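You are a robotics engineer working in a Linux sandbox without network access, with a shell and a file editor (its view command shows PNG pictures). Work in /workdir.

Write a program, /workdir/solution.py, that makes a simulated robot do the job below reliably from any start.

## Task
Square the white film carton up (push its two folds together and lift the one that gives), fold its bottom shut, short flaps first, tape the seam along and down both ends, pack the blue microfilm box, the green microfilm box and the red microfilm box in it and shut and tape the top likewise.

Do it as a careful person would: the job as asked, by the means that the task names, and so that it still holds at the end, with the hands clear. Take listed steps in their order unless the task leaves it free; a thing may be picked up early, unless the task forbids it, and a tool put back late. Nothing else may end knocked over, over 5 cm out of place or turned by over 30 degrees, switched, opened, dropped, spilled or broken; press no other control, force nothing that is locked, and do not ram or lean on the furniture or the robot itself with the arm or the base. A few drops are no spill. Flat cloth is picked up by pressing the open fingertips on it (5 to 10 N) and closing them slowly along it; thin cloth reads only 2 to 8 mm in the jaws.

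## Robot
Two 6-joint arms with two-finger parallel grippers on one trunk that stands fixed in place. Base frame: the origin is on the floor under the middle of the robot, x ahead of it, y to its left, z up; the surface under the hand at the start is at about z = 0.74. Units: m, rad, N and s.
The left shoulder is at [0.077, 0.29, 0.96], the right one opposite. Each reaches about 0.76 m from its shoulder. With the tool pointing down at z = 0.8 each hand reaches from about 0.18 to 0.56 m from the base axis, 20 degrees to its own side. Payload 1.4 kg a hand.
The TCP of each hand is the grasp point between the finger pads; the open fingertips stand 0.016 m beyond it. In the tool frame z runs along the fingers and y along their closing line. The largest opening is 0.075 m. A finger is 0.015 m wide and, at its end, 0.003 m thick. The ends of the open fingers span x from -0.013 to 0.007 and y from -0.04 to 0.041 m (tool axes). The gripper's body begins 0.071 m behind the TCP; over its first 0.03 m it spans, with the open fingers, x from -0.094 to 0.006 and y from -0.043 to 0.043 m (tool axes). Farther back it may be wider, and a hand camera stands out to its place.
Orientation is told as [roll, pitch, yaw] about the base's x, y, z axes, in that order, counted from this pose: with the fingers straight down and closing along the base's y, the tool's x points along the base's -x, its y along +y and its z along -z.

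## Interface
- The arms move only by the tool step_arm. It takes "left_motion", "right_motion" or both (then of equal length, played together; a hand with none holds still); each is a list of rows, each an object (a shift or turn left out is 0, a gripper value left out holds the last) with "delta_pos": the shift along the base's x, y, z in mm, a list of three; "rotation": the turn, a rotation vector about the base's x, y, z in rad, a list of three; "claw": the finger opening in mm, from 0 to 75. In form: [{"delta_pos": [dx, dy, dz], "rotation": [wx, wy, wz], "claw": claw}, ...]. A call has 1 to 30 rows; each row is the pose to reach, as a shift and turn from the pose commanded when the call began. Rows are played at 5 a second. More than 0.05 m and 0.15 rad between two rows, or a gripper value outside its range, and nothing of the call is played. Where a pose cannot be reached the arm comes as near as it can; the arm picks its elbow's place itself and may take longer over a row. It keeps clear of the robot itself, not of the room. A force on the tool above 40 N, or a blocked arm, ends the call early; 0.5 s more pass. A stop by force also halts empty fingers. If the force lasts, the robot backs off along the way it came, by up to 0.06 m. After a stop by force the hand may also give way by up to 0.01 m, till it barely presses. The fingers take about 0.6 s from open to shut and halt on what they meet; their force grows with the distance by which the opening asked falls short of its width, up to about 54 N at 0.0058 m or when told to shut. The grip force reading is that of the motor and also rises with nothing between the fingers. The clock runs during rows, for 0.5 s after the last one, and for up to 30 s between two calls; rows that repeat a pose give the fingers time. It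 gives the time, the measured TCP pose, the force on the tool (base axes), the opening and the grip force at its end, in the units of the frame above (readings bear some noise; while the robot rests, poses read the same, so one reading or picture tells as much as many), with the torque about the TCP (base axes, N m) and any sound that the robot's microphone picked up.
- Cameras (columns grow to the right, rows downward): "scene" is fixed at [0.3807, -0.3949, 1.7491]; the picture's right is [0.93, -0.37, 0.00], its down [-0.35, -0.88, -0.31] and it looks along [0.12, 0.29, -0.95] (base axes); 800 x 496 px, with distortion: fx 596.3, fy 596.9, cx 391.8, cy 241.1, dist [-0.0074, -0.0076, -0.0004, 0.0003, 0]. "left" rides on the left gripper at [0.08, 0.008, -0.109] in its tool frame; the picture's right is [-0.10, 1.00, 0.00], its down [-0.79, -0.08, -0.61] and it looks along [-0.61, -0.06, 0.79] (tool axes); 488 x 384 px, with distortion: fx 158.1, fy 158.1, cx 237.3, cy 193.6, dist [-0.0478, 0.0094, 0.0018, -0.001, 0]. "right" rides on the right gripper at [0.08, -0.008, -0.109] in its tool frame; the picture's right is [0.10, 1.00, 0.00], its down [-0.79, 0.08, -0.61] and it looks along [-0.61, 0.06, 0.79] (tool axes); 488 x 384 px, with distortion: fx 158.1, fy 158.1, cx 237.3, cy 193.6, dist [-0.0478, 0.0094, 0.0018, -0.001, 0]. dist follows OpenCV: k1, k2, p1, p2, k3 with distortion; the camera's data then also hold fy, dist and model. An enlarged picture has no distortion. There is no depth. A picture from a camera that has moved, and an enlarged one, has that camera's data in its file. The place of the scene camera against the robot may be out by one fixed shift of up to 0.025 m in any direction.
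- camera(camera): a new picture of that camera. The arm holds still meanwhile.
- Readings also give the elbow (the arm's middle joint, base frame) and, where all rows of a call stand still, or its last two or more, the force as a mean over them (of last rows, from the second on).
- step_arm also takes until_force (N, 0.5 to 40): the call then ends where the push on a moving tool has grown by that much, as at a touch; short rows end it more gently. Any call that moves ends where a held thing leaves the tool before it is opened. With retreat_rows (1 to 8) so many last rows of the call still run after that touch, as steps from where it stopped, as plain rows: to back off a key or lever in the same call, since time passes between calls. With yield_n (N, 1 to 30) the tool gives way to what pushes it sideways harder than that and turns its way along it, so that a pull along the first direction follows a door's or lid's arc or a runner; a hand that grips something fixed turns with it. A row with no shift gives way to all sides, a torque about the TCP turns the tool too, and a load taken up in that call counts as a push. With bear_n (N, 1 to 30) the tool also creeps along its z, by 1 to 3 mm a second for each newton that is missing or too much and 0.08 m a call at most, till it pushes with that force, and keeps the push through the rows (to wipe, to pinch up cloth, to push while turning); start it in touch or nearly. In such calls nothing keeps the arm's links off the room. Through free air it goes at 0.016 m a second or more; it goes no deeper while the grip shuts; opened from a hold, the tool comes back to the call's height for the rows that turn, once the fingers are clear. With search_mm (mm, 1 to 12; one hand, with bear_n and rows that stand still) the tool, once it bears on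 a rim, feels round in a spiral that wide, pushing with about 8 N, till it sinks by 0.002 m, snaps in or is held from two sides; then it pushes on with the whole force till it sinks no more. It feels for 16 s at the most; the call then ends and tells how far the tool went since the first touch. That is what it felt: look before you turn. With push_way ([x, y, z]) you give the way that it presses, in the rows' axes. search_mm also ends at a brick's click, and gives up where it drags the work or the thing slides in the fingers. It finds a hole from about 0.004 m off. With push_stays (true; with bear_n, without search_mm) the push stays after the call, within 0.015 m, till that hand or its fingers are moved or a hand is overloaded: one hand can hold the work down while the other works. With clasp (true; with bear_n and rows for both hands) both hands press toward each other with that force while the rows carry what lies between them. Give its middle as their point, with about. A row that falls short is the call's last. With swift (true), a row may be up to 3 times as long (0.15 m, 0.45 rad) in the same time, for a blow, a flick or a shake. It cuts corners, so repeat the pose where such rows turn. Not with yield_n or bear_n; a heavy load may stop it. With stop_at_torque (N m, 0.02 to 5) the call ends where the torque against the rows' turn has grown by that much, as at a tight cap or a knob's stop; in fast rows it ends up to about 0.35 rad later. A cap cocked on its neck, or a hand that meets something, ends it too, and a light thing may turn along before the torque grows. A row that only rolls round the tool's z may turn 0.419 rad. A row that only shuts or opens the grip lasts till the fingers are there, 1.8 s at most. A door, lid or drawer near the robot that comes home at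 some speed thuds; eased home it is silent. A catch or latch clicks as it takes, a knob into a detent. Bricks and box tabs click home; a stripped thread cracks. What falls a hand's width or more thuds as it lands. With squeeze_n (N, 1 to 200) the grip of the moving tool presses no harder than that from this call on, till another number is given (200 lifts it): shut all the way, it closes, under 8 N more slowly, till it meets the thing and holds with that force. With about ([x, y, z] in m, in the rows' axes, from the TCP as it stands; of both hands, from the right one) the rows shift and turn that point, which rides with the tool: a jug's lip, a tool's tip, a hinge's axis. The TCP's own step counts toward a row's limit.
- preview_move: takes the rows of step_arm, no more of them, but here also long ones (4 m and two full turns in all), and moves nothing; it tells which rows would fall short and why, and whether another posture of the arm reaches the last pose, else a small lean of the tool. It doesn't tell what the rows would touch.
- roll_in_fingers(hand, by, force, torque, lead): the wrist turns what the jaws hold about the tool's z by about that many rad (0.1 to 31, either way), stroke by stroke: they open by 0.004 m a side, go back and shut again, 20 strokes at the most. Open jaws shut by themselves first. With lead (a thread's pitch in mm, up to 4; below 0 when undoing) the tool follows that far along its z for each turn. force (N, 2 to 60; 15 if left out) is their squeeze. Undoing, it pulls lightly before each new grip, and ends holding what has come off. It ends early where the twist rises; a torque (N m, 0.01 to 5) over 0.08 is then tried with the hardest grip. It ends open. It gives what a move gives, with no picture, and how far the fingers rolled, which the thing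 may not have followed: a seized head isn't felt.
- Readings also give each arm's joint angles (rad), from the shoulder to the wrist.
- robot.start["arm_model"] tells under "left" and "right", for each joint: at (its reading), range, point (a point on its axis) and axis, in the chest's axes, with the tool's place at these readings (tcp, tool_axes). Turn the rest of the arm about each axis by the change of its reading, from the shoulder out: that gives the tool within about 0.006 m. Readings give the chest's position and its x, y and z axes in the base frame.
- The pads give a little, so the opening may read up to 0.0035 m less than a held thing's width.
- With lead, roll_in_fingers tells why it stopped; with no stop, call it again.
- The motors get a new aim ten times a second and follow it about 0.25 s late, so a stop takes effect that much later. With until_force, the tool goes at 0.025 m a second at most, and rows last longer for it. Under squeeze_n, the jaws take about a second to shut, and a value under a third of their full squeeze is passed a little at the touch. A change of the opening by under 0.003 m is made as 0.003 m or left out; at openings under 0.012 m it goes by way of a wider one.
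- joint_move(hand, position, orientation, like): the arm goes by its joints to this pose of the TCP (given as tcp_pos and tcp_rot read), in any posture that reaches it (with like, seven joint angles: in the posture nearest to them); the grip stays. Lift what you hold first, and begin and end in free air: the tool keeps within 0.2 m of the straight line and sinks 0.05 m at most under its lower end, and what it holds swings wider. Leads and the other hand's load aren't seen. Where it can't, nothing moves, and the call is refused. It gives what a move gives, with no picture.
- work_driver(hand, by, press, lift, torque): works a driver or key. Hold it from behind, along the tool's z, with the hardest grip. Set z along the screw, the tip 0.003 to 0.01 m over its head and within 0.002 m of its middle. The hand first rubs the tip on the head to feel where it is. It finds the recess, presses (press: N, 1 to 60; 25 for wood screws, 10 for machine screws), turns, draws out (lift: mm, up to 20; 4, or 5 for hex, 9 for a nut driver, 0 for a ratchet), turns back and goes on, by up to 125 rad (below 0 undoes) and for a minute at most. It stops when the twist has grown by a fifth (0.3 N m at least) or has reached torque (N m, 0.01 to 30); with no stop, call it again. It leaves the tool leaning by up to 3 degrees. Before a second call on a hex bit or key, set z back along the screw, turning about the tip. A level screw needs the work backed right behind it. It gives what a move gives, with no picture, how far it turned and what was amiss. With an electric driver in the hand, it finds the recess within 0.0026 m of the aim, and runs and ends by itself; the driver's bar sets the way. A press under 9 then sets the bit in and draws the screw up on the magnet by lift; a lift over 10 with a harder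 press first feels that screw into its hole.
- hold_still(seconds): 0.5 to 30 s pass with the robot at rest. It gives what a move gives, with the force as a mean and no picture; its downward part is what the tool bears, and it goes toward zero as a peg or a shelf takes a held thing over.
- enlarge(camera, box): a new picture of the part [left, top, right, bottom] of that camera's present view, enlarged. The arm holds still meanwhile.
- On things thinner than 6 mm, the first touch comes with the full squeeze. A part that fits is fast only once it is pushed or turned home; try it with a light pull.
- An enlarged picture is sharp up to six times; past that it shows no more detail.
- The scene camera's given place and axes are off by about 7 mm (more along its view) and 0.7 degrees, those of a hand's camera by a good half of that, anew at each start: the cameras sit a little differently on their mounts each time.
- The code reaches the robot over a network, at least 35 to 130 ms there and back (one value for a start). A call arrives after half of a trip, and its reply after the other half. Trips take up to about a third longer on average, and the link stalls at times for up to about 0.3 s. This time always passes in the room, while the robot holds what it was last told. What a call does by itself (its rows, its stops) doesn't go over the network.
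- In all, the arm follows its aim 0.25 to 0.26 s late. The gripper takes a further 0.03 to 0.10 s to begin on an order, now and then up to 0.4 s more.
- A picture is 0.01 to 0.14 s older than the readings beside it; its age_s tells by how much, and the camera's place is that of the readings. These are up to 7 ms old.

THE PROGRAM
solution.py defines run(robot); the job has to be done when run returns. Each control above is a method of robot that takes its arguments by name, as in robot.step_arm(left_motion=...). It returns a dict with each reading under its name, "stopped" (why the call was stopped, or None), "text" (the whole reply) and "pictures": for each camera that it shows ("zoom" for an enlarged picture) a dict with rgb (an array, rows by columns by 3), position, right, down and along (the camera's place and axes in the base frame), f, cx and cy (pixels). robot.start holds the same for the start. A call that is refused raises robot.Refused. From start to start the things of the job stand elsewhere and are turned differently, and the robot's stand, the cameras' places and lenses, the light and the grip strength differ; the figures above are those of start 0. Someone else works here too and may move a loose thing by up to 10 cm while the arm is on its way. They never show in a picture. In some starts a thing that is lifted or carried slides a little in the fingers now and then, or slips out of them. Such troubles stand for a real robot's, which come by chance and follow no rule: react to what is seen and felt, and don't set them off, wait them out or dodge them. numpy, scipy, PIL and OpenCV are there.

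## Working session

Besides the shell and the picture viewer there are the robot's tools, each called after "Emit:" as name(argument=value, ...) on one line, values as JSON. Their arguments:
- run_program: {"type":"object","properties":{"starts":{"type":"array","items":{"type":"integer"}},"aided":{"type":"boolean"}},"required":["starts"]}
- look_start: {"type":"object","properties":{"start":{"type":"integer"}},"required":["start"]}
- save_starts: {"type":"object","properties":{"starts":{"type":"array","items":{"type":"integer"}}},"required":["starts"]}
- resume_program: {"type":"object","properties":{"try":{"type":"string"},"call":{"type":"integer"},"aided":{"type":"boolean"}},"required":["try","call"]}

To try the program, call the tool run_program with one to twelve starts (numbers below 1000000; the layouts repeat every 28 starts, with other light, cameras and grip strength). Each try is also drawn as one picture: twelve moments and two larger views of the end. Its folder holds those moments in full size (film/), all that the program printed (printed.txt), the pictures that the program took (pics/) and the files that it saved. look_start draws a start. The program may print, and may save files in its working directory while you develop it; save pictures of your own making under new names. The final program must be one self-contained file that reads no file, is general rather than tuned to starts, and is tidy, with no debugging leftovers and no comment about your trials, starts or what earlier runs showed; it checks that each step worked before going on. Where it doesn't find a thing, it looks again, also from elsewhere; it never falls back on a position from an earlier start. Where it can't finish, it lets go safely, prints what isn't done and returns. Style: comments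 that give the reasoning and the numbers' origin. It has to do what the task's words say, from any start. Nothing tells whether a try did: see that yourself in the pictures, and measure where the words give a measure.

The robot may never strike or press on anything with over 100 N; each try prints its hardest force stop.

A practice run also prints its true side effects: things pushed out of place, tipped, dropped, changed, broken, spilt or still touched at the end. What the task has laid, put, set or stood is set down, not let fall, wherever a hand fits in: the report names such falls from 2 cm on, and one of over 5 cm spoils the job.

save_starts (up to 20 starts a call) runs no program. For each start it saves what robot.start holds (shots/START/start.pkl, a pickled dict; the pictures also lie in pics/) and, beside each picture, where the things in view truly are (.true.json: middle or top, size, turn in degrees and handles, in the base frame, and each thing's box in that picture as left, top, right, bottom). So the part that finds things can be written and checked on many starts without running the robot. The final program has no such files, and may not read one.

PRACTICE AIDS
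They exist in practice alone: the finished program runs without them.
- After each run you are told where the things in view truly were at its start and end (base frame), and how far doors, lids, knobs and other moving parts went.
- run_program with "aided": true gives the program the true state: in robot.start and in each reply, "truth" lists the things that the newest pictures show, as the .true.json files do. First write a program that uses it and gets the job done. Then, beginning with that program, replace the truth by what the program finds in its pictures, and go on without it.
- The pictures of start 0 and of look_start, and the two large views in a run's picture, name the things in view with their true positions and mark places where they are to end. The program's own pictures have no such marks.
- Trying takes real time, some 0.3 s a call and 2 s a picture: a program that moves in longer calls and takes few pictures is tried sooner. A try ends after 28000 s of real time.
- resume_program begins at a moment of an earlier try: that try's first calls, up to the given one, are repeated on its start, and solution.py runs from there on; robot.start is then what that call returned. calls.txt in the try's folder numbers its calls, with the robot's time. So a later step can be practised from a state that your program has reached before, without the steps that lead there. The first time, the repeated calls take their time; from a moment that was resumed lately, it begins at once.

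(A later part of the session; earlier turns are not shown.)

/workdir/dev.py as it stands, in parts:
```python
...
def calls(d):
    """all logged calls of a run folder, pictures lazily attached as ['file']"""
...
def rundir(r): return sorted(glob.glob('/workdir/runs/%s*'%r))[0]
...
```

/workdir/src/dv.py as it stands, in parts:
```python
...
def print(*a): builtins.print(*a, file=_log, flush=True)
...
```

```bash
cd /workdir && cat p/50_carry.py p/55_tape.py; cat d/run.py; cat mk.py; cat lg.sh sm.sh ov.py ed.py
```

```text
# ---------------------------------------------------------------- taking and setting down

HOVER = 0.065                              # from here the hand's camera shows the whole thing between the fingers
# Grips in the order of preference. Far things are only reached with a leaning or tilted hand.
GUN_GRIPS = [gun_grip(-1, x, lean) for lean in (0, 15, 30, 45) for x in (-0.07, -0.1)]
TAPING_GRIP = gun_grip(1, -0.05)           # near the roll, so that the roller's lever on the wrist is short
# For packing, the hand is straight and set toward the camera's side, which must pass outside the near flap.
PACKING_GRIPS = [box_grip(flip, 0.018 * flip, 0, tilt) for tilt in (0, 12, -12) for flip in (1, -1)]
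BOX_GRIPS = [box_grip(flip, x, lean, tilt, 0.02) for tilt in (0, 10, -10, 20, -20, 30, -30, 40, -40)
             for lean in (0, 20, -20, 40, -40, 60, -60) for x in (0, -0.022, 0.022) for flip in (1, -1)]


def settled(grip):
    """Jaws that shut askew on a light thing turn it square to them."""
    return pose(grip[:3, 3], axes(grip[:3, 2] * [1, 0, 1], grip[:3, 0]))


class Carrier(Eyes):
    """Takes loose things and sets them down."""

    def __init__(self, robot):
        super().__init__(robot)
        self.held = {}                     # hand: name, grip and where the thing was taken from

    def fits(self, name, T, grip, room, least=0.012):
        """Whether the open hand can come down to this grip on the thing at T, and lift it."""
        poses = [T @ grip, backed(T @ grip, HOVER), raised(T @ grip, 0.03)]
        return self.clearance(KINDS[name].hand, poses, gripper_balls(JAWS_OPEN), room, 0.08) > least

    def take(self, name, choose):
        """Grip a thing as choose(pose) says and lift it a little. The hand's camera has the last word on
        where it is, as it may have been moved while the arm was on its way."""
        kind = KINDS[name]
        hand = kind.hand
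        for _ in range(6):
            if name not in self.loose:
                self.find(name)
            before = self.loose[name]
            grip = choose(before)
            self.travel(hand, backed(before @ grip, HOVER), JAWS_OPEN, margin=0.02)
            seen = spot(self.view(hand), name, before)
            log("    take", name, xy_yaw(before), seen is not None and xy_yaw(seen))  #D
            if seen is None:
                del self.loose[name]
                continue
            self.loose[name] = seen
            shift, turn = apart(before, seen)
            if shift > 0.035 or turn > rad(20):
                continue
            T = self.loose[name] = between(before, seen, 0.9 if name == "gun" else 0.6)
            self.move(hand, [backed(T @ grip, HOVER - 0.015), T @ grip], step=0.012, turn=0.06, rest=1)
            self.jaws(hand, 0.0, squeeze_n=kind.squeeze)
            self.wait(0.5)
            log("    width", self.width(hand))  #D
            if not -0.006 < self.width(hand) - kind.width < 0.016:
                self.jaws(hand, JAWS_OPEN)
                self.move(hand, backed(T @ grip, HOVER), step=0.02)
                continue
            self.held[hand] = name, settled(grip), self.loose.pop(name)
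            self.carry(hand, settled(grip), kind.balls, kind.weight, kind.middle)
            self.move(hand, self.pushing(hand, raised(T @ grip, 0.03)), step=0.01, rest=2)
            self.check_grip(hand)
            return
        raise Failed("the %s could not be gripped" % kind.title)

    def check_grip(self, hand):
        kind = KINDS[self.held[hand][0]]
        if self.width(hand) < kind.width - 0.008:
            raise Failed("the %s has slipped out of the fingers" % kind.title)

    def set_down(self, hand, T):
        """Stand what the hand holds at T. It aims 3 mm low, so that the thing rests before the jaws open."""
        name, grip, _ = self.held[hand]
        self.travel(hand, raised(T @ grip, 0.03), margin=0.02, step=0.03)
        self.check_grip(hand)
        self.move(hand, self.pushing(hand, raised(T @ grip, -0.003)), step=0.008, rest=2)
        self.release(hand)
        self.move(hand, T @ grip, JAWS_OPEN, rest=3)
        self.loose[name] = T
        self.move(hand, backed(T @ grip, HOVER), step=0.02)

    def release(self, hand):
        del self.held[hand]
        self.carry(hand)

    def shift(self, name, grips, places, then=lambda: None):
        """Move a thing to the first of these places to which one of the grips can bring it."""
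        chosen = []

        def choose(T):
            room = self.room([name])
            chosen[:] = self.plan_shift(name, T, grips, places, room) or self.plan_shift(name, T, grips, places, room, 0.003)
            if not chosen:
                raise Failed("no grip reaches the " + KINDS[name].title)
            return chosen[0]

        self.take(name, choose)
        then()
        self.set_down(KINDS[name].hand, chosen[1])

    def plan_shift(self, name, T, grips, places, room, least=0.012):
        for grip in grips:
            if self.fits(name, T, grip, room, least):
                for place in places:
                    if self.fits(name, place, settled(grip), room, least):
                        return grip, place
        return ()

    def free_at(self, name, T, room, gap):
        balls = KINDS[name].balls
        return room.gaps(np.c_[app(T, balls[:, :3]), balls[:, 3]]).min() > gap


# ---------------------------------------------------------------- taping

ROLLER_FORCE = 6                           # N; the tape takes from about 3 N on
IN_HAND = app(inv(TAPING_GRIP), ROLLER)
# The tape is heard to come off the roll once every 20 mm: that makes 3 times for a tail and 12 for the seam.
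TAIL, SEAM = 3, 12


class Taper:
    """Leads the gun's roller over the shut carton. Points are y, z and the gun's lean, in the frame of the
    carton's top; `out` is the normal of a face. At the end of its long lever the roller is up to 20 mm
    from where it is read, so the faces are felt for, and the way along them is counted by ear."""

    def __init__(self, hands, top):
        self.hands, self.top = hands, top
        self.offset = np.array([0.004, 0, 0.006])      # where the roller is read, less where it truly is
        self.rips = 0

    def tool(self, point, shift=0.0):
        return self.top @ moved(gun_at(*point), self.offset + shift) @ TAPING_GRIP

    def aim(self, point, out=EZ, lift=0.0, force=0.0):
        return self.hands.pushing("right", self.tool(point, out * lift), -force * self.top[:3, :3] @ out, IN_HAND)

    def height(self, point, out):
        """How far the roller stands off the face, as that is thought to lie."""
        return np.dot(out, app(inv(self.top) @ self.hands.at("right"), IN_HAND) - self.offset - (0, *point[:2]))

    def lead(self, *aims):
        self.hands.move("right", list(aims), step=0.005, turn=0.05, rest=1)
        self.hands.check_grip("right")
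        if "snap" in self.hands.heard and self.rips < TAIL:        # it had caught on the other seam's tail
            self.rips = 0
        self.rips += "rip" in self.hands.heard
        log("      roller", (1e3 * (app(inv(self.top) @ self.hands.at("right"), IN_HAND) - self.offset)).round(), (1e3 * self.offset).round(), self.hands.heard, dev_roller(self) if self.hands.heard else "")  #D

    def feel(self, point, out, aside=np.zeros(3), start=0.016):
        """Come down on a face, at `aside` from the point, till the roller stays behind its aim. In free
        air it trails by 4 mm at most."""
        for lift in np.arange(start, -0.035, -0.005):
            self.lead(self.hands.pushing("right", self.tool(point, aside + out * lift)))
            height = self.height(point, out) - np.dot(out, aside)
            if height > lift + 0.007:
                self.offset += out * height
                log("    felt", dev_roller(self))  #D
                return
        raise Failed("the roller does not meet the carton")

    def press(self, point, out):
        """Roll on to a point. False if the roller has gone over an edge."""
        self.lead(self.aim(point, out, 0, ROLLER_FORCE))
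        if self.height(point, out) < -0.006 and abs(point[0]) > 0.08 and point[1] > -0.025:
            return False
        self.offset += out * self.height(point, out)
        return True

    def lay(self, points, out, total):
        """Roll through the points, less than 20 mm apart, till the tape has been heard so often in all.
        Returns the point reached."""
        k = last = spare = 0
        shifts = [0.012, -0.024, 0.034, -0.044]
        while k < len(points) and self.rips < total + spare:
            before = self.rips
            if not self.press(points[k], out):
                if k > 1 or not shifts:
                    break
                # It has slipped off backward, so it is set down again a little farther on.
                self.lead(self.aim(points[0], out, 0.012))
                self.offset += 0.007 * unit([0, *np.subtract(points[1], points[0])[:2]])
                self.lead(self.aim(points[0], out, 0.012), self.aim(points[0], out))
                k, shifts = -1, shifts[:-1]
            elif self.rips > before:
                last = k
            elif math.dist(points[k][:2], points[last][:2]) > 0.038:
                if not shifts:
                    break
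                # The tape only takes within 13 mm of the seam: go back, and try to one side, then the other.
                self.lead(self.aim(points[k], out), self.aim(points[k], out, 0.012))
                self.offset[0] += shifts.pop(0)
                self.lead(self.aim(points[last], out, 0.012), self.aim(points[last], out))
                k, spare = last - 1, spare + (last > 0)        # there it may be heard a second time
            k += 1
        if self.rips < total:
            raise Failed("the tape has not taken all along")
        self.rips = total
        return points[min(max(k, 1), len(points)) - 1]
def truth_line(robot):
    T = robot.truth; o = ''
    if 'carton' in T:
        t = T['carton']; o += 'C %s yaw %s tilt %s' % (t['centre'], t['yaw'], t['tilt'])
        o += ''.join(' %s=%.0f' % (n.split()[1][:2] + n.split()[2][0], t['now']) for n, t in sorted(T.items()) if 'now' in t and abs(t['now']) > 2.5 and n not in ('carton back wall', 'carton right wall'))
    for n, t in T.items():
        if 'box' in n or 'gun' in n: o += ' | %s %s %.0f%s' % (n[0] if 'box' in n else 'G', t['centre'], t['yaw'], ' TILT %s' % t['tilt'] if t['tilt'] else '')
    return o
def run(robot):
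    first = 0
    resumed = robot.start['time_s'] > 1
    if resumed:
        rec = pickle.loads(zlib.decompress(base64.b64decode(RESUME[min(RESUME, key=lambda t: abs(t - robot.start['time_s']))]))); first = rec['step']
        robot.start = {**rec['start'], **robot.start, 'pictures': rec['start']['pictures']}
    robot = Spy(robot); job = Job(robot); robot.job = job
    start = {k: v for k, v in robot.start.items() if k not in ('pictures', 'text', 'truth')}
    start['pictures'] = {'scene': {'position': robot.start['pictures']['scene']['position']}}
    if resumed: restore(job, rec['snapshot'])
    first = OPT.get('first', first)
    exec(OPT.get('pre', ''))
    f = open('steps.pkl', 'wb')
    for k, (name, step) in enumerate(job.steps()):
        if k < first or k > OPT.get('until', 99): continue
        pickle.dump(dict(step=k, name=name, t=robot.t, snapshot=job.snapshot(), start=start), f); f.flush()
        robot.tag = name; log('== %d %s t=%.0f cpu=%.0f' % (k, name, robot.t, _time.process_time()))
        try:
            ok = job.attempt(name, step) if OPT.get('retry') else (step(), True)[1]
        except Exception:
            log(traceback.format_exc()); ok = False; builtins.print('FAIL', k, name, traceback.format_exc().splitlines()[-1])
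        log('   ', truth_line(robot))
        if not ok:
            for c in ('scene', 'left', 'right'): robot.camera(camera=c)
            break
    else:
        k = OPT.get('until', 98) + 1
        pickle.dump(dict(step=k, name='next', t=robot.t, snapshot=job.snapshot(), start=start), f); f.flush()
        builtins.print('ok t=%.0f' % robot.t)
# usage: mk.py [final] [files...]   dev build unless 'final'; RES="run step" resumes
import sys,glob,os,pickle,base64,zlib,py_compile
a=sys.argv[1:]; os.chdir('/workdir')
src=''.join(open(f).read() for f in sorted(glob.glob('p/*.py')))
if a[:1]==['final']:
    src=''.join(l for l in src.splitlines(True) if not l.rstrip().endswith('#D'))
else:
    src+=open('d/spy.py').read()
    res={}
    for item in filter(None,os.environ.get('RES','').split(';')):
        r,k=item.split(); d=glob.glob('runs/%s*'%r)[0]
        S=[]
        try:
            f=open(d+'/steps.pkl','rb')
            while 1: S.append(pickle.load(f))
        except (EOFError,OSError): pass
        if k[0]=='t':
            f=open(d+'/calls.pkl','rb'); C=[]
            try:
                while 1: C.append(pickle.load(f))
            except EOFError: pass
            for c in C: tt=c['t']=c['reply'].get('time_s') or tt
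            c=min((c for c in C if c['belief']),key=lambda c:abs(c['t']-float(k[1:])))
            s=dict(step=-1,name=c['tag'],t=c['t'],snapshot=c['belief'],start=pickle.load(open(d+'/start.pk','rb')))
        else: s=[s for s in S if s['step']==int(k)][0]
        calls=[l.split() for l in open(d+'/calls.txt')]
        n,t=max((int(c[0]),float(c[1])) for c in calls if c[0].isdigit() and float(c[1])<=s['t']+0.051 and c[3] in('step_arm','hold_still'))
        print('resume',os.path.basename(d),'call',n,s['name'],s['t'],t); res[t]=base64.b64encode(zlib.compress(pickle.dumps(s)))
    src+='\nRESUME = %r\nOPT = %s\n'%(res,os.environ.get('OPT','{}'))
    src+=''.join(open(f).read() for f in a or ['d/run.py'])
open('solution.py','w').write(src); py_compile.compile('solution.py',doraise=True)
# usage: lg.sh [run-prefix] [from-pattern]
if [ -z "$1" ]; then p=$(ls -d /workdir/runs/* | tail -1 | cut -d_ -f1); else p=/workdir/runs/$1; fi
for d in $p*; do echo "##### $(basename $d)"; if [ -n "$2" ]; then sed -n "/$2/,\$p" $d/log.txt; else cat $d/log.txt; fi | grep -v '^  File\|^    [a-z]*\.[a-z_]*(\|\^\^\|~~\|Traceback\|^    raise\|^    ok = \|^$' | cut -c1-260; done
# summary of runs: sm.sh from-number
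for d in /workdir/runs/*; do n=$(basename $d | cut -d_ -f1); if [ $n -ge $1 ] && [ $n -le ${2:-999} ]; then echo "##### $(basename $d) $(grep '^==' $d/log.txt | tail -1)"; grep -B0 'TROUBLE\|STOP\|Failed\|Error\|thud\|of reach' $d/log.txt | grep -v '^    raise' | cut -c1-200 | head -${N:-12}; fi; done
# ov.py run tag [cols] [w] [idx...] : the pictures of a step; env O=1 draws the believed carton
exec(open('dev.py').read())
a=sys.argv[1:]; P=pics(a[0],a[1]); idx=[int(x) for x in a[4:]] or range(len(P))
print([(i,os.path.basename(c['file'])[:-4]) for i,c in enumerate(P)])
ims=[overlay(P[i]) if os.environ.get('O') else loadpic(P[i]['file'])['rgb'] for i in idx]
if os.environ.get('B'):
    l,t,r,b=map(int,os.environ['B'].split(',')); ims=[im[t:b,l:r] if im.shape[1]==800 else im for im in ims]
mont(ims,'a.jpg',int(a[2]) if a[2:] else 2,int(a[3]) if a[3:] else 700,[os.path.basename(P[i]['file'])[:-4] for i in idx])
def sub(f,a,b):
    import glob
    f=glob.glob('/workdir/p/%s*'%f)[0] if len(f)==2 else f
    s=open(f).read(); assert a in s,(f,a); open(f,'w').write(s.replace(a,b))
def between(f,a,b,new):
    import glob
    f=glob.glob('/workdir/p/%s*'%f)[0] if len(f)==2 else f
    s=open(f).read(); i=s.index(a); j=s.index(b,i) if b else len(s); open(f,'w').write(s[:i]+new+s[j:])
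```

```bash
cd /workdir && cat p/00_geo.py p/10_arm.py; cat d/spy.py; cat dev.py
```

```text
import math
import re
from dataclasses import dataclass, replace
import cv2
import numpy as np
from scipy.optimize import least_squares
from scipy.spatial.transform import Rotation

EX, EY, EZ = np.eye(3)
DOWN = np.diag([-1.0, 1.0, -1.0])          # tool axes at roll = pitch = yaw = 0
HANDS = ("left", "right")
SIDE = {"left": 1.0, "right": -1.0}        # sign of y on each hand's own side
OTHER = {"left": "right", "right": "left"}
TIP = np.array([0.0, 0.0, 0.016])          # fingertips in the tool frame
rad = np.radians


class Failed(Exception):
    """A step that did not work."""


# ---------------------------------------------------------------- geometry

def unit(v):
    v = np.asarray(v, float)
    return v / np.linalg.norm(v)


def rot(axis, angle):
    return cv2.Rodrigues(unit(axis) * angle)[0]


def rotvec(R):
    return Rotation.from_matrix(R).as_rotvec()


def pose(p, R=np.eye(3)):
    T = np.eye(4)
    T[:3, :3], T[:3, 3] = R, p
    return T


def inv(T):
    return pose(-T[:3, :3].T @ T[:3, 3], T[:3, :3].T)


def app(T, points):
    return np.asarray(points, float) @ T[:3, :3].T + T[:3, 3]


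def axes(z, x):
    """The rotation whose z is as given and whose x is as near to the given one as can be."""
    z = unit(z)
    x = unit(np.asarray(x, float) - z * np.dot(x, z))
    return np.column_stack([x, np.cross(z, x), z])


def tip_pose(p, R, tip=TIP):
    """The tool pose that brings the tool's point `tip` to p."""
    return pose(np.asarray(p, float) - R @ np.asarray(tip, float), R)


def moved(T, shift):
    return pose(T[:3, 3] + shift, T[:3, :3])


def raised(T, height):
    return moved(T, EZ * height)


def backed(T, distance):
    return moved(T, -T[:3, 2] * distance)


def between(A, B, f):
    turn = rotvec(B[:3, :3] @ A[:3, :3].T)
    return pose(A[:3, 3] + f * (B[:3, 3] - A[:3, 3]), cv2.Rodrigues(turn * f)[0] @ A[:3, :3])


def apart(A, B):
    """Distance and angle between two poses."""
    cosine = (np.trace(A[:3, :3].T @ B[:3, :3]) - 1) / 2
    return np.linalg.norm(A[:3, 3] - B[:3, 3]), math.acos(min(1.0, max(-1.0, cosine)))


def wrap(angle, period=2 * np.pi):
    return (angle + period / 2) % period - period / 2


def flat_pose(x, y, yaw, z=0.0):
    return pose([x, y, z], rot(EZ, yaw))


def yaw_of(T):
    return math.atan2(T[1, 0], T[0, 0])


# ---------------------------------------------------------------- the arms

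JOINTS = [0, 1, 3, 4, 5, 6]                # of the seven readings the third is a fixed dummy
STIFFNESS = np.array([300, 350, 350, 17, 13.5, 11.5])     # N m / rad: joint torque over lag, as read


class Arm:
    """Kinematics from robot.start: a yaw joint, three parallel pitch joints, a wrist yaw and a roll."""

    def __init__(self, start, hand):
        model = start["arm_model"][hand]
        chest = pose(start["chest position"], np.array(start["chest axes"]).T)
        self.at = np.array(model["at"])[JOINTS]
        self.axis = np.array([unit(chest[:3, :3] @ model["axis"][i]) for i in JOINTS])
        self.point = app(chest, np.array(model["point"])[JOINTS])
        self.lo, self.hi = np.array(model["range"])[JOINTS].T
        tool = np.array(model["tool_axes"])
        self.tool = chest @ pose(model["tcp"], axes(tool[2], tool[0]))
        # The last two axes meet in the wrist point, which is fixed in the tool and lies in the arm's plane.
        self.point[4] += self.axis[4] * np.dot(self.point[5] - self.point[4], self.axis[4])
        self.wrist = app(inv(self.tool), self.point[4])
        self.heading = math.atan2(*(self.point[3] - self.point[0])[1::-1])
        plane = (self.point - self.point[0]) @ rot(EZ, self.heading)
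        self.shoulder = plane[1, [0, 2]]
        links = np.diff(plane[1:5, [0, 2]], axis=0)
        self.length, self.slope = np.hypot(*links.T), np.arctan2(links[:, 1], links[:, 0])
        self.sense = -np.sign(self.axis[1:4] @ rot(EZ, self.heading)[:, 1])

    def chain(self, q):
        """The tool's pose, and the joints' places and axes."""
        T, points, directions = np.eye(4), [], []
        for axis, point, turn in zip(self.axis, self.point, q - self.at):
            points.append(T[:3, :3] @ point + T[:3, 3])
            directions.append(T[:3, :3] @ axis)
            R = cv2.Rodrigues(axis * turn)[0]
            T = T @ pose(point - R @ point, R)
        return T @ self.tool, np.array(points), np.array(directions)

    def fk(self, q):
        return self.chain(q)[0]

    def ik(self, T, margin=0.02):
        """The joint angles for a tool pose, or None if any comes nearer to its stop than margin."""
        wrist = app(T, self.wrist) - self.point[0]
        heading = math.atan2(wrist[1], wrist[0])
        along = T[:3, 2] @ rot(EZ, heading)
        pitch = math.atan2(along[2], along[0])
        r = math.hypot(wrist[0], wrist[1]) - self.shoulder[0] - self.length[2] * math.cos(pitch)
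        h = wrist[2] - self.shoulder[1] - self.length[2] * math.sin(pitch)
        a, b = self.length[:2]
        cosine = (r * r + h * h - a * a - b * b) / (2 * a * b)
        if abs(cosine) > 0.985:            # a straight elbow has no stiffness along the arm to plan on
            return None
        bend = math.acos(cosine)
        upper = math.atan2(h, r) + math.atan2(b * math.sin(bend), a + b * cosine)
        change = wrap(np.array([upper, upper - bend, pitch]) - self.slope)
        q = self.at.copy()
        q[0] += wrap(heading - self.heading) * np.sign(self.axis[0, 2])
        q[1:4] += self.sense * wrap(np.diff(change, prepend=0.0))
        if np.any(q[:4] < self.lo[:4] + margin) or np.any(q[:4] > self.hi[:4] - margin):
            return None
        # What is left of the orientation is a turn about the fifth axis and then one about the sixth.
        rest = self.tool[:3, :3] @ self.fk(q)[:3, :3].T @ T[:3, :3] @ self.tool[:3, :3].T
        five, six = self.axis[4:]
        turn = math.atan2(np.dot(np.cross(six, rest @ six), five), np.dot(six, rest @ six))
        rest = rot(five, -turn) @ rest
        q[4] += turn
        q[5] = wrap(q[5] + math.atan2(np.dot(np.cross(five, rest @ five), six), np.dot(five, rest @ five)))
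        return q if np.all(q > self.lo + margin) and np.all(q < self.hi - margin) else None

    def slack(self, T):
        """How far the joint nearest to its stop is from it at this pose."""
        q = self.ik(T, 0.0)
        return -1.0 if q is None else np.minimum(q - self.lo, self.hi - q).min()

    def against(self, T, loads):
        """The pose to ask for so that the tool comes to rest at T under these loads, each a point of the
        tool and the force on it. The joints give like springs, so this also sets the force of a push."""
        q = self.ik(T, -1.0)
        if q is None:
            raise Failed("a pose is out of reach")
        _, points, directions = self.chain(q)
        torque = sum((np.cross(app(T, at) - points, force) * directions).sum(1) for at, force in loads)
        return self.fk(q - torque / STIFFNESS)

    def balls(self, q, on_tool):
        """The arm and what rides on its tool, as rows of x, y, z, radius. The forearm does not start at
        the elbow's axis but from a housing 0.06 m out from it; the fifth joint's motor stands out, too."""
        T, joint, directions = self.chain(q)
        line = joint[3] - joint[2]
        corner = joint[2] + 0.057 * line - 0.23 * self.sense[1] * np.cross(line, directions[2])
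        motor = unit(np.cross(directions[3], joint[4] - joint[3])) * self.sense[2]
        links = [np.c_[np.linspace(a, b, n), np.full(n, radius)] for a, b, n, radius in (
            (joint[4], joint[4] + 0.07 * motor, 3, 0.033), (joint[3], joint[4], 3, 0.04),
            (corner, joint[3], 8, 0.04), (joint[1], joint[2], 7, 0.045))]
        return np.vstack([np.c_[app(T, on_tool[:, :3]), on_tool[:, 3]]] + links)


def gripper_balls(opening):
    """The gripper in its own frame, as the hand and scene cameras show it: wedge-shaped fingers, flat on
    the +x side and slanted on the other, then the rail, the motor, the wrist and the camera on its stalk."""
    balls = []
    for z in (0.016, 0.006, -0.005, -0.018, -0.032, -0.046, -0.06):
        slant = np.interp(-z, [-0.016, 0.03, 0.06], [-0.006, -0.045, -0.095])
        thick = np.interp(-z, [-0.016, 0.009, 0.065], [0.003, 0.007, 0.026])
        for x in np.linspace(slant, 0.007, int((0.007 - slant) / 0.022) + 2):
            balls += [(x, s * (opening / 2 + t), z, 0.0) for s in (-1, 1) for t in (0.0, thick)]
    balls += [(x, y, -0.081, 0.012) for x in np.linspace(-0.085, -0.005, 5) for y in np.linspace(-0.033, 0.033, 4)]
    balls += [(-0.044, 0, z, 0.032) for z in (-0.11, -0.135, -0.167)]
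    balls += [(x, 0, -0.122, 0.01) for x in (0.0, 0.02, 0.04, 0.06)] + [(0.087, 0, -0.12, 0.02)]
    return np.array(balls)


class Room:
    """Obstacles as boxes, each a pose and its half sizes."""

    def __init__(self, boxes):
        self.names = list(boxes)
        self.R = np.array([T[:3, :3] for T, _ in boxes.values()])
        self.middle = np.array([T[:3, 3] for T, _ in boxes.values()])
        self.half = np.array([half for _, half in boxes.values()], float)

    def gaps(self, balls):
        """How far each box is from the nearest ball."""
        d = np.abs((balls[None, :, :3] - self.middle[:, None]) @ self.R) - self.half[:, None]
        return (np.linalg.norm(np.maximum(d, 0), axis=2) + np.minimum(d.max(2), 0) - balls[:, 3]).min(1)


def ball_gap(a, b):
    return (np.linalg.norm(a[:, None, :3] - b[None, :, :3], axis=2) - a[:, 3:] - b[:, 3]).min()


def find_way(start, goal, free, lo, hi):
    """Joint angles leading from start to goal through free postures: straight if that is free, else by
    two trees grown toward each other (RRT-connect), and then with its corners cut."""
    def clear(a, b):
        n = int(np.abs(b - a).max() / 0.04) + 1
        order = sorted(range(1, n + 1), key=lambda i: -(i & -i))      # coarse to fine, to fail early
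        return all(free(a + (b - a) * i / n) for i in order)

    def grow(tree, target):
        i = int(np.argmin(np.linalg.norm(np.array([path[-1] for path in tree]) - target, axis=1)))
        step = target - tree[i][-1]
        q = tree[i][-1] + step * min(1.0, 0.35 / max(np.abs(step).max(), 1e-9))
        if not clear(tree[i][-1], q):
            return None
        tree.append(tree[i] + [q])
        return q

    if clear(start, goal):
        return [start, goal]
    dice = np.random.default_rng(0)
    trees = [[start]], [[goal]]
    for k in range(1500):
        one, other = trees[k % 2], trees[1 - k % 2]
        around = start + (goal - start) * dice.random()
        q = grow(one, np.clip(around + dice.normal(0, 0.4 + k / 600, 6), lo, hi))
        met = q
        while met is not None:
            met = grow(other, q)
            if met is not None and np.allclose(met, q):
                way = trees[0][-1] + trees[1][-1][-2::-1]
                for _ in range(40):
                    i, j = sorted(dice.integers(0, len(way), 2))
                    if j > i + 1 and clear(way[i], way[j]):
                        way = way[:i + 1] + way[j:]
                return way
    return None




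# ================================================================ development harness (not part of the final file)
import builtins, pickle, base64, zlib, traceback, time as _time
np.set_printoptions(precision=3, suppress=True, linewidth=220)
_log = open('log.txt', 'w')
def log(*a): builtins.print(*a, file=_log, flush=True)
class Spy:
    def __init__(s, robot):
        s.r = robot; s.Refused = robot.Refused; s.start = robot.start; s.truth = {}; s.tag = ''; s.f = open('calls.pkl', 'wb'); s.job = None; s.t = robot.start['time_s']
        s.note('start', {}, robot.start)
        pickle.dump({**{k: v for k, v in robot.start.items() if k not in ('pictures', 'text', 'truth')}, 'pictures': {'scene': {'position': robot.start['pictures']['scene']['position']}}}, open('start.pk', 'wb'))
    def note(s, name, kw, r):
        s.t = r.get('time_s', s.t)
        for t in r.get('truth', []): s.truth[t['name'].replace('white film ', '')] = t
        q = {k: v for k, v in r.items() if k not in ('pictures', 'text')}
        q['pictures'] = {c: {k: v for k, v in p.items() if k != 'rgb'} for c, p in r.get('pictures', {}).items()}
        b = s.job.snapshot() if s.job is not None and name in ('camera', 'enlarge') else None
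        pickle.dump(dict(name=name, kw={k: v for k, v in kw.items() if 'motion' not in k}, t=s.t, reply=q, tag=s.tag, belief=b), s.f); s.f.flush()
        for l in r.get('text', '').split('\n'):
            if 'reach' in l or 'short' in l: log('      %.1f' % s.t, l[:400])
            if 'heard' in l: log('      %.1f' % s.t, l[:100])
        if r.get('stopped'): log('      %.1f STOP' % s.t, r['stopped'][:150])
    def dev_gun(s, G, top):
        t = s.truth.get('red tape gun')
        if t: log('    gun true-believed', app(inv(top), t['centre']) - app(inv(top), G[:3, 3]), t)
    def __getattr__(s, name):
        def f(**kw):
            r = getattr(s.r, name)(**kw); s.note(name, kw, r); return r
        return f
def snapshot(job):
    def plain(v): return ('Carton', vars(v).copy()) if isinstance(v, Carton) else v
    return pickle.dumps({k: plain(v) for k, v in vars(job).items() if k not in ('robot', 'arm', 'reply') and not k.startswith('_')})
def restore(job, blob):
    for k, v in pickle.loads(blob).items(): setattr(job, k, Carton(**v[1]) if isinstance(v, tuple) and len(v) == 2 and isinstance(v[0], str) and v[0] == 'Carton' else v)
Hands.snapshot = snapshot
def dev_roller(g):
    r = g.hands.robot
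    if not OPT.get('true'): return ''
    r.camera(camera='scene'); T = r.truth; t = T['red tape gun']; I = T['carton inside']
    C = flat_pose(*I['top'][:2], wrap(rad(I['yaw'] + 90), np.pi), g.top[2, 3])
    G = g.hands.at('right') @ inv(TAPING_GRIP)
    x = unit(app(inv(G), t['centre']) - app(inv(G), t['handles'][0])); h = unit([0.0905, 0.017, 0])
    R = cv2.Rodrigues(np.cross(h, x))[0]
    return 'TRUE %s carton %s %.0f' % ((1e3 * app(inv(C), t['centre'] + G[:3, :3] @ R @ ROLLER)).round(), (1e3 * (inv(g.top) @ C)[:2, 3]).round(), np.degrees(yaw_of(inv(g.top) @ C)))
import json,pickle,glob,os,sys,time,itertools
from PIL import Image
for f in sorted(glob.glob('/workdir/p/*.py')): exec(compile(open(f).read(),f,'exec'))
if os.path.exists('/workdir/v/a.jpg'): os.remove('/workdir/v/a.jpg')
np.set_printoptions(precision=3, suppress=True, linewidth=220)
def loadpic(path):
    path=path.replace('.png','')
    p=json.load(open(path+'.json')); p['rgb']=np.array(Image.open(path+'.png').convert('RGB')); return p
def start(s): return pickle.load(open(f'/workdir/shots/{s}/start.pkl','rb'))
def last(n=0): return sorted(glob.glob('/workdir/runs/*'),key=os.path.getmtime)[-1-n]
def mont(ims,out,cols=3,w=None,labels=None):
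    ims=[np.array(Image.open(i).convert('RGB')) if isinstance(i,str) else i for i in ims]
    w=w or ims[0].shape[1]
    ims=[cv2.resize(i,(w,int(i.shape[0]*w/i.shape[1])),interpolation=cv2.INTER_AREA if w<i.shape[1] else cv2.INTER_CUBIC) for i in ims]
    h=max(i.shape[0] for i in ims); R=(len(ims)+cols-1)//cols
    W=np.zeros((R*h,cols*w,3),np.uint8)
    for k,i in enumerate(ims):
        if i.ndim==2: i=np.dstack([i]*3)
        i=i.copy()
        if labels: cv2.putText(i,str(labels[k]),(3,14),0,0.5,(255,255,0),1)
        W[k//cols*h:k//cols*h+i.shape[0],k%cols*w:k%cols*w+w]=i
    Image.fromarray(W).save('/workdir/v/'+out,quality=90)
S6=start(6); A={h:Arm(S6,h) for h in HANDS}
def calls(d):
    """all logged calls of a run folder, pictures lazily attached as ['file']"""
    f=open(d+'/calls.pkl','rb'); L=[]
    try:
        while 1: L.append(pickle.load(f))
    except Exception: pass
    F=sorted([p for p in glob.glob(d+'/pics/*.png') if int(os.path.basename(p).split('_')[0])],key=lambda p:int(os.path.basename(p).split('_')[0]))
    C=[c for c in L if c['name'] in ('camera','enlarge')]
    for c,p in zip(C[::-1],F[::-1]): c['file']=p
    T={}; R={}
    for c in L:
        R={**R,**c['reply']}; c['reply']={**R,'truth':c['reply'].get('truth',[])}
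        T=dict(T); T.update({t['name'].replace('white film ',''):t for t in c['reply'].get('truth',[])}); c['truth']=T
    return L
def tool(r,h): return pose(r[h+'_tcp_pos'],Rotation.from_euler('xyz',r[h+'_tcp_rot']).as_matrix()@DOWN)
def undist(p): return cv2.undistort(p['rgb'],np.array([[p['f'],0,p['cx']],[0,p.get('fy',p['f']),p['cy']],[0,0,1]]),np.array(p.get('dist',np.zeros(5)),float))
def draw(im,v,parts,col=(255,255,0),k=1):
    for q in parts: cv2.polylines(im,[cv2.convexHull(np.int32(16*((np.clip(v.px(q),-2000,2000)+0.5)*k-0.5)))],True,col,1,cv2.LINE_AA,4)
    return im
PAL={'table':(60,110,160),'white':(255,255,255),'blue':(0,0,255),'green':(0,255,0),'red':(255,0,0),'orange':(255,160,0)}
def classes(v):
    im=np.zeros(v.shape+(3,),np.uint8)
    for n,c in PAL.items(): im[v.colour[n]]=c
    im[~v.open]//=2
    return im
def log(*a): print(*a)
def job_at(c,s=6):
    class R: pass
    r=R(); r.start=start(s); b=Job(r); b.reply=c['reply']
    for k,v in pickle.loads(c['belief']).items(): setattr(b,k,Carton(**v[1]) if isinstance(v,tuple) and len(v)==2 and isinstance(v[0],str) and v[0]=='Carton' else v)
    return b
def rundir(r): return sorted(glob.glob('/workdir/runs/%s*'%r))[0]
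def pics(r,tag=''): return [c for c in calls(rundir(r)) if 'file' in c and tag in c['tag']]
def overlay(c):
    b=job_at(c); p=loadpic(c['file']); v=View(p,b.fix if 'scene' in c['file'] else np.eye(4),b.bare); im=undist(p)
    if b.carton is not None: draw(im,v,carton_parts(b.carton),(255,0,0))
    return im
```

```bash
cd /workdir && sh lg.sh 085_start1 "== 3" | grep -v roller | cut -c1-200 | head -90; ls runs/085_start1*
```

```text
##### 085_start1
== 3 pulling the flat carton into reach t=161 cpu=8
    carton [ 0.513 -0.164  0.051] 2.0 False 1.0 0.0
    C [0.516, -0.161, 0.742] yaw -87.0 tilt 0 | b [0.45, 0.359, 0.789] 86 | g [0.542, 0.355, 0.789] 88 | r [0.36, 0.342, 0.789] 84 | G [0.412, -0.662, 0.769] 28
== 4 squaring the carton t=168 cpu=9
    check 0.002 0.005 33
    levels 0.0008435842993430465 0.004055909491938237
    carton [ 0.511 -0.144  0.051] 2.0 False 1.0 0.0
    TROUBLE squaring the carton the carton has not stayed square
    carton [ 0.511 -0.144  0.051] 2.0 False 1.0 0.0
    check 0.002 0.0 24
    levels 0.002118652598424352 0.003452526102779463
    carton [ 0.529 -0.136  0.051] 90 False 0.93 0.0
    C [0.533, -0.133, 0.742] yaw -87.0 tilt 0 lew=88 | b [0.45, 0.359, 0.789] 86 | g [0.542, 0.355, 0.789] 88 | r [0.36, 0.342, 0.789] 84 | G [0.412, -0.662, 0.769] 28
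== 5 standing it bottom up t=310 cpu=12
    check 0.001 0.0 36
    flap 0.0031
    carton [ 0.46  -0.16   0.072] 90.0 True 0.72 0.07
    C [0.376, -0.148, 0.884] yaw -87.0 tilt 90 lew=83 | b [0.45, 0.359, 0.789] 86 | g [0.542, 0.355, 0.789] 88 | r [0.36, 0.342, 0.789] 84 | G [0.412, -0.662, 0.769] 28
== 6 lining it up t=346 cpu=13
    C [0.376, -0.148, 0.884] yaw -87.0 tilt 90 lew=83 | b [0.45, 0.359, 0.789] 86 | g [0.542, 0.355, 0.789] 88 | r [0.36, 0.342, 0.789] 84 | G [0.412, -0.662, 0.769] 28
== 7 folding the bottom shut t=346 cpu=13
    check 0.001 0.01 59
    carton [ 0.458 -0.165  0.077] 90.0 True 0.68 0.06
    check 0.0 0.0 0
    carton [ 0.462 -0.166  0.077] 90.0 True 0.81 0.0
    check 0.001 0.005 12
    flap 0.0029
    anchor [ 0.045 -0.062  0.007]
    flap 0.0029
    holder [0.001 0.091 0.009]
    carton [ 0.463 -0.168  0.057] 90.0 True 0.41 0.0
    holder [-0.003  0.096  0.009]
    C [0.381, -0.167, 0.884] yaw -88.0 tilt 90 bab=90 bat=5 frb=90 leb=90 lew=90 rib=90 | b [0.45, 0.359, 0.789] 86 | g [0.542, 0.355, 0.789] 88 | r [0.36, 0.342, 0.789] 84 | G [0.412, -0.662, 0.769] 
== 8 taping the bottom t=486 cpu=16
    take gun [ 0.409 -0.67   0.524] [ 0.405 -0.66   0.615]
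    width 0.0218
    check 0.0 0.0 0
    felt 
    carton [ 0.428 -0.088 -0.403] 90.0 True 0.7 0.03
    take gun [ 0.405 -0.661  0.606] [ 0.418 -0.657  0.708]
    width 0.0218
    check 0.002 0.0 17
    felt 
    felt 
    carton [ 0.444 -0.057 -0.403] 90.0 True 0.76 0.02
    take gun [ 0.417 -0.657  0.698] [ 0.419 -0.656  0.668]
    width 0.0218
    check 0.0 0.0 0
    felt 
    felt 
    carton [ 0.468 -0.038 -0.223] 90.0 True 0.92 0.05
    C [0.388, -0.016, 0.884] yaw -103.0 tilt 90 bab=45 frb=44 leb=87 lew=90 rib=87 | b [0.45, 0.359, 0.789] 86 | g [0.542, 0.355, 0.789] 88 | r [0.36, 0.342, 0.789] 84 | G [0.424, -0.658, 0.769] 30
calls.pkl
calls.txt
film
film.png
log.txt
pics
printed.txt
solution.py
start.pk
steps.pkl
```

```bash
cd /workdir && sh lg.sh 085_start1 "== 8" | head -40 | cut -c1-150; python3 ov.py 085_start1 "taping the bottom" 2 700 0 1 2 3
```

```text
##### 085_start1
== 8 taping the bottom t=486 cpu=16
    take gun [ 0.409 -0.67   0.524] [ 0.405 -0.66   0.615]
    width 0.0218
    check 0.0 0.0 0
      roller [ 44. -62.  29.] [4. 0. 6.]  
      roller [ 45. -62.  25.] [4. 0. 6.]  
      roller [ 47. -60.  22.] [4. 0. 6.]  
      roller [ 52. -58.  22.] [4. 0. 6.]  
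      roller [ 54. -59.  21.] [4. 0. 6.]  
    felt 
      roller [136. -61. -14.] [ 4.  0. 11.]  
      roller [131. -60. -10.] [ 4.  0. 11.]  
      roller [129. -59.  -9.] [ 4.  0. 11.]  
      roller [125. -59.  -8.] [ 4.  0. 11.]  
      roller [121. -59.  -8.] [ 4.  0. 11.]  
      roller [116. -60.  -7.] [ 4.  0. 11.]  
      roller [112. -60.  -7.] [ 4.  0. 11.]  
      roller [105. -59.  -6.] [ 4.  0. 11.]  
      roller [101. -60.  -7.] [ 4.  0. 11.]  
      roller [ 97. -59.  -6.] [ 4.  0. 11.]  
      roller [ 91. -59.  -6.] [ 4.  0. 11.]  
      roller [ 87. -59.  -5.] [ 4.  0. 11.]  
    TROUBLE taping the bottom the roller does not meet the carton
    carton [ 0.428 -0.088 -0.403] 90.0 True 0.7 0.03
    take gun [ 0.405 -0.661  0.606] [ 0.418 -0.657  0.708]
    width 0.0218
    check 0.002 0.0 17
      roller [ 58. -60.  44.] [4. 0. 6.]  
    felt 
      roller [147. -65.  -2.] [ 4.  0. 34.]  
      roller [138. -63.  -4.] [ 4.  0. 34.]  
      roller [133. -63.  -3.] [ 4.  0. 34.]  
      roller [129. -63.  -4.] [ 4.  0. 34.]  
    felt 
      roller [147. -65.  -2.] [17.  0. 34.]  
      roller [   4. -156.  -45.] [17.  0. 34.]  
      roller [   5. -151.  -45.] [17.  0. 34.]  
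      roller [   4. -146.  -45.] [17.  0. 34.]  
      roller [   4. -141.  -45.] [17.  0. 34.]  
[(0, '215_right'), (1, '222_scene'), (2, '241_scene'), (3, '252_scene'), (4, '254_right'), (5, '261_scene'), (6, '282_scene'), (7, '290_scene'), (8, '292_right'), (9, '299_scene'), (10, '317_scene'), (11, '325_scene'), (12, '326_scene'), (13, '327_left'), (14, '328_right')]
```

View /workdir/v/a.jpg

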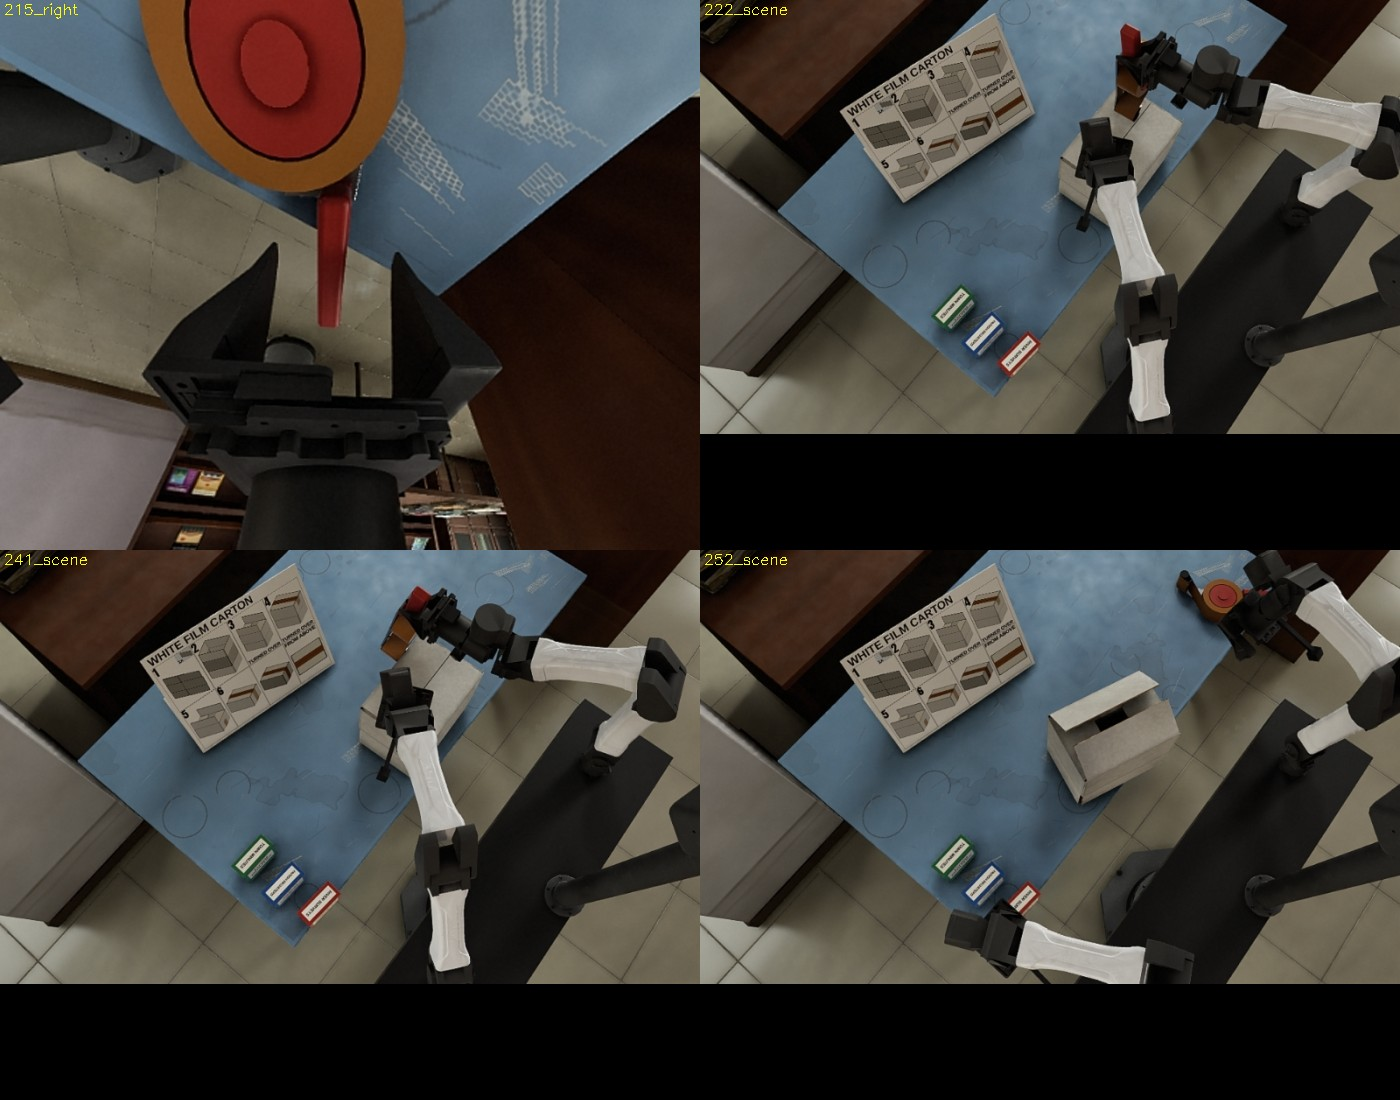

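```bash
cd /workdir && cat > t1.py <<'E'
exec(open('dev.py').read())
C=[c for c in calls(rundir('085_start1')) if 'taping' in c['tag']]
for c in C[:32]:
    r=c['reply']; t=c['truth']
    print('%.1f'%c['t'],c['name'][:6],np.array(r['left_tcp_pos']),np.array(r['left_ft_force']),np.array(r['right_tcp_pos']),np.array(r['right_ft_force']),np.array(r['right_ft_torque']), (t['carton']['centre'],t['carton']['yaw'],t['carton left wall']['now']) if c['name']=='camera' else '')
E
python3 t1.py; grep -h -A0 'felt' runs/08[0-4]*/log.txt | head -30
```

```text
490.0 step_a [ 0.451 -0.063  0.963] [-1.6  1.4 17.4] [ 0.372 -0.71   0.826] [-6.2 10.2  0.5] [-0.02 -0.03  0.06] 
490.0 camera [ 0.451 -0.063  0.963] [-1.6  1.4 17.4] [ 0.372 -0.71   0.826] [-6.2 10.2  0.5] [-0.02 -0.03  0.06] ([0.381, -0.167, 0.884], -88.0, 89.7)
492.4 step_a [ 0.451 -0.063  0.963] [-2.1  2.1 16.3] [ 0.37  -0.702  0.763] [ 0.5 -1.6  5.1] [-0.17 -0.04 -0.06] 
494.0 step_a [ 0.451 -0.063  0.963] [-1.9  1.1 16.5] [ 0.373 -0.707  0.763] [ 2.1 -5.2  1.9] [-0.11 -0.19 -0.11] 
495.1 hold_s [ 0.451 -0.063  0.963] [-1.9  1.5 16.2] [ 0.373 -0.706  0.763] [ 2.6 -4.1  2.1] [-0.11 -0.12 -0.06] 
496.8 step_a [ 0.451 -0.063  0.963] [-3.   0.8 16. ] [ 0.371 -0.703  0.788] [ 0.8 -1.7 -4.9] [-0.23  0.17 -0.05] 
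503.5 step_a [ 0.451 -0.063  0.963] [-1.7  1.9 16. ] [ 0.543 -0.247  1.181] [ 5.5  0.4 -0.4] [0.13 0.08 0.05] 
504.5 step_a [ 0.451 -0.063  0.963] [-1.2  2.7 17.9] [ 0.524 -0.206  1.187] [-2.8 -1.7 -5.1] [0.2  0.02 0.09] 
504.5 camera [ 0.451 -0.063  0.963] [-1.2  2.7 17.9] [ 0.524 -0.206  1.187] [-2.8 -1.7 -5.1] [0.2  0.02 0.09] ([0.381, -0.167, 0.884], -88.0, 89.7)
506.4 step_a [ 0.451 -0.063  0.963] [-1.4  0.3 16.5] [ 0.523 -0.207  1.169] [ 1.7  0.9 -2.4] [ 0.16 -0.05  0.01] 
507.6 step_a [ 0.451 -0.063  0.963] [-1.5  2.  15.7] [ 0.524 -0.207  1.165] [ 0.  -0.3 -2.3] [ 0.14 -0.07  0.02] 
508.8 step_a [ 0.451 -0.063  0.963] [-1.8  0.8 16. ] [ 0.525 -0.206  1.162] [-0.4 -0.1 -1.5] [0.08 0.11 0.02] 
510.0 step_a [ 0.451 -0.063  0.963] [-1.7  1.  16.1] [ 0.525 -0.206  1.162] [ 1.2 -0.3 -0.8] [0.15 0.08 0.05] 
511.2 step_a [ 0.451 -0.063  0.963] [-1.   1.1 16.2] [ 0.525 -0.207  1.162] [ 0.8 -0.1 -0.1] [0.13 0.1  0.01] 
517.8 step_a [ 0.451 -0.063  0.963] [-1.3  1.  15.5] [ 0.616 -0.202  1.151] [-2.   0.6 -3.1] [ 0.12  0.04 -0.01] 
519.3 step_a [ 0.451 -0.063  0.963] [-2.1  1.9 16.5] [ 0.615 -0.202  1.131] [ 1.   0.  -1.1] [ 0.1   0.01 -0.01] 
520.5 step_a [ 0.45  -0.063  0.963] [-2.6  1.3 16.4] [ 0.607 -0.202  1.135] [ 6.7  0.2 -2.6] [ 0.09 -0.26  0.03] 
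521.5 step_a [ 0.45  -0.063  0.963] [-1.5  1.6 16.6] [ 0.603 -0.202  1.137] [ 6.   0.8 -2.3] [ 0.11 -0.35  0.02] 
522.5 step_a [ 0.45  -0.063  0.963] [-2.1  1.4 16.3] [ 0.598 -0.203  1.137] [ 5.9  1.6 -3.2] [ 0.18 -0.42  0.01] 
523.5 step_a [ 0.45  -0.063  0.963] [-2.9  0.8 16.6] [ 0.593 -0.202  1.138] [ 6.   1.3 -3.8] [ 0.17 -0.4   0.01] 
524.5 step_a [ 0.45  -0.063  0.963] [-2.1  2.5 16.9] [ 0.588 -0.203  1.139] [ 5.7  1.  -3.5] [ 0.16 -0.41  0.04] 
525.4 step_a [ 0.45  -0.063  0.963] [-2.6  1.1 16.7] [ 0.584 -0.204  1.139] [ 6.2  0.7 -2.7] [ 0.12 -0.41  0.07] 
526.4 step_a [ 0.45  -0.063  0.963] [-2.2  1.7 16.8] [ 0.577 -0.203  1.139] [ 5.9  0.6 -2.5] [ 0.15 -0.42  0.06] 
527.4 step_a [ 0.45  -0.063  0.963] [-2.3  0.9 17.7] [ 0.573 -0.204  1.139] [ 6.4  0.3 -3.1] [ 0.2  -0.45  0.05] 
528.4 step_a [ 0.45  -0.063  0.963] [-2.1  1.  16.7] [ 0.568 -0.204  1.139] [ 5.7  0.2 -3.5] [ 0.18 -0.47  0.09] 
529.4 step_a [ 0.45  -0.063  0.963] [-1.7  0.8 16.5] [ 0.563 -0.204  1.14 ] [ 5.4  0.6 -3.7] [ 0.16 -0.45  0.01] 
530.4 step_a [ 0.45  -0.063  0.963] [-2.6  1.2 17. ] [ 0.558 -0.204  1.14 ] [ 6.6  0.1 -3.8] [ 0.21 -0.41  0.1 ] 
530.4 camera [ 0.45  -0.063  0.963] [-2.6  1.2 17. ] [ 0.558 -0.204  1.14 ] [ 6.6  0.1 -3.8] [ 0.21 -0.41  0.1 ] ([0.381, -0.167, 0.884], -88.0, 89.8)
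531.8 step_a [ 0.45  -0.063  0.963] [-2.   0.9 16.1] [ 0.558 -0.204  1.14 ] [ 6.1  0.2 -2.6] [ 0.14 -0.38  0.03] 
533.4 step_a [ 0.438 -0.048  0.999] [-6.2  3.2 -1.6] [ 0.557 -0.205  1.134] [ 3.7  1.5 -2.5] [ 0.16 -0.2   0.05] 
535.2 step_a [ 0.437 -0.048  0.998] [-4.9  2.7 -0.1] [ 0.556 -0.207  1.196] [-0.5 -0.3 -7.2] [ 0.17 -0.1   0.  ] 
542.1 step_a [ 0.437 -0.048  0.998] [-3.6  1.5  0. ] [ 0.408 -0.693  0.828] [-8.  10.3 -4.1] [-0.34  0.16  0.01] 
    felt TRUE [116. -68. -14.] carton [7. 8.] 1
--
    felt TRUE [   3. -139.  -85.] carton [8. 8.] 1
--
    felt TRUE [  6. -96.  16.] carton [8. 8.] 1
--
    felt TRUE [ 15. -96.  16.] carton [8. 8.] 1
--
    felt TRUE [ 29. -90.  16.] carton [8. 8.] 1
--
    felt TRUE [  5. -93.  16.] carton [8. 8.] 1
--
    felt TRUE [ 45. -76.  16.] carton [8. 8.] 1
--
    felt TRUE [113. -79.  -8.] carton [8. 8.] 1
--
    felt TRUE [   4. -136.  -70.] carton [8. 8.] 1
--
    felt TRUE [ 15. 137. -11.] carton [8. 7.] 1
--
    felt 
--
    felt 
--
    felt 
--
    felt 
--
    felt 
--
```

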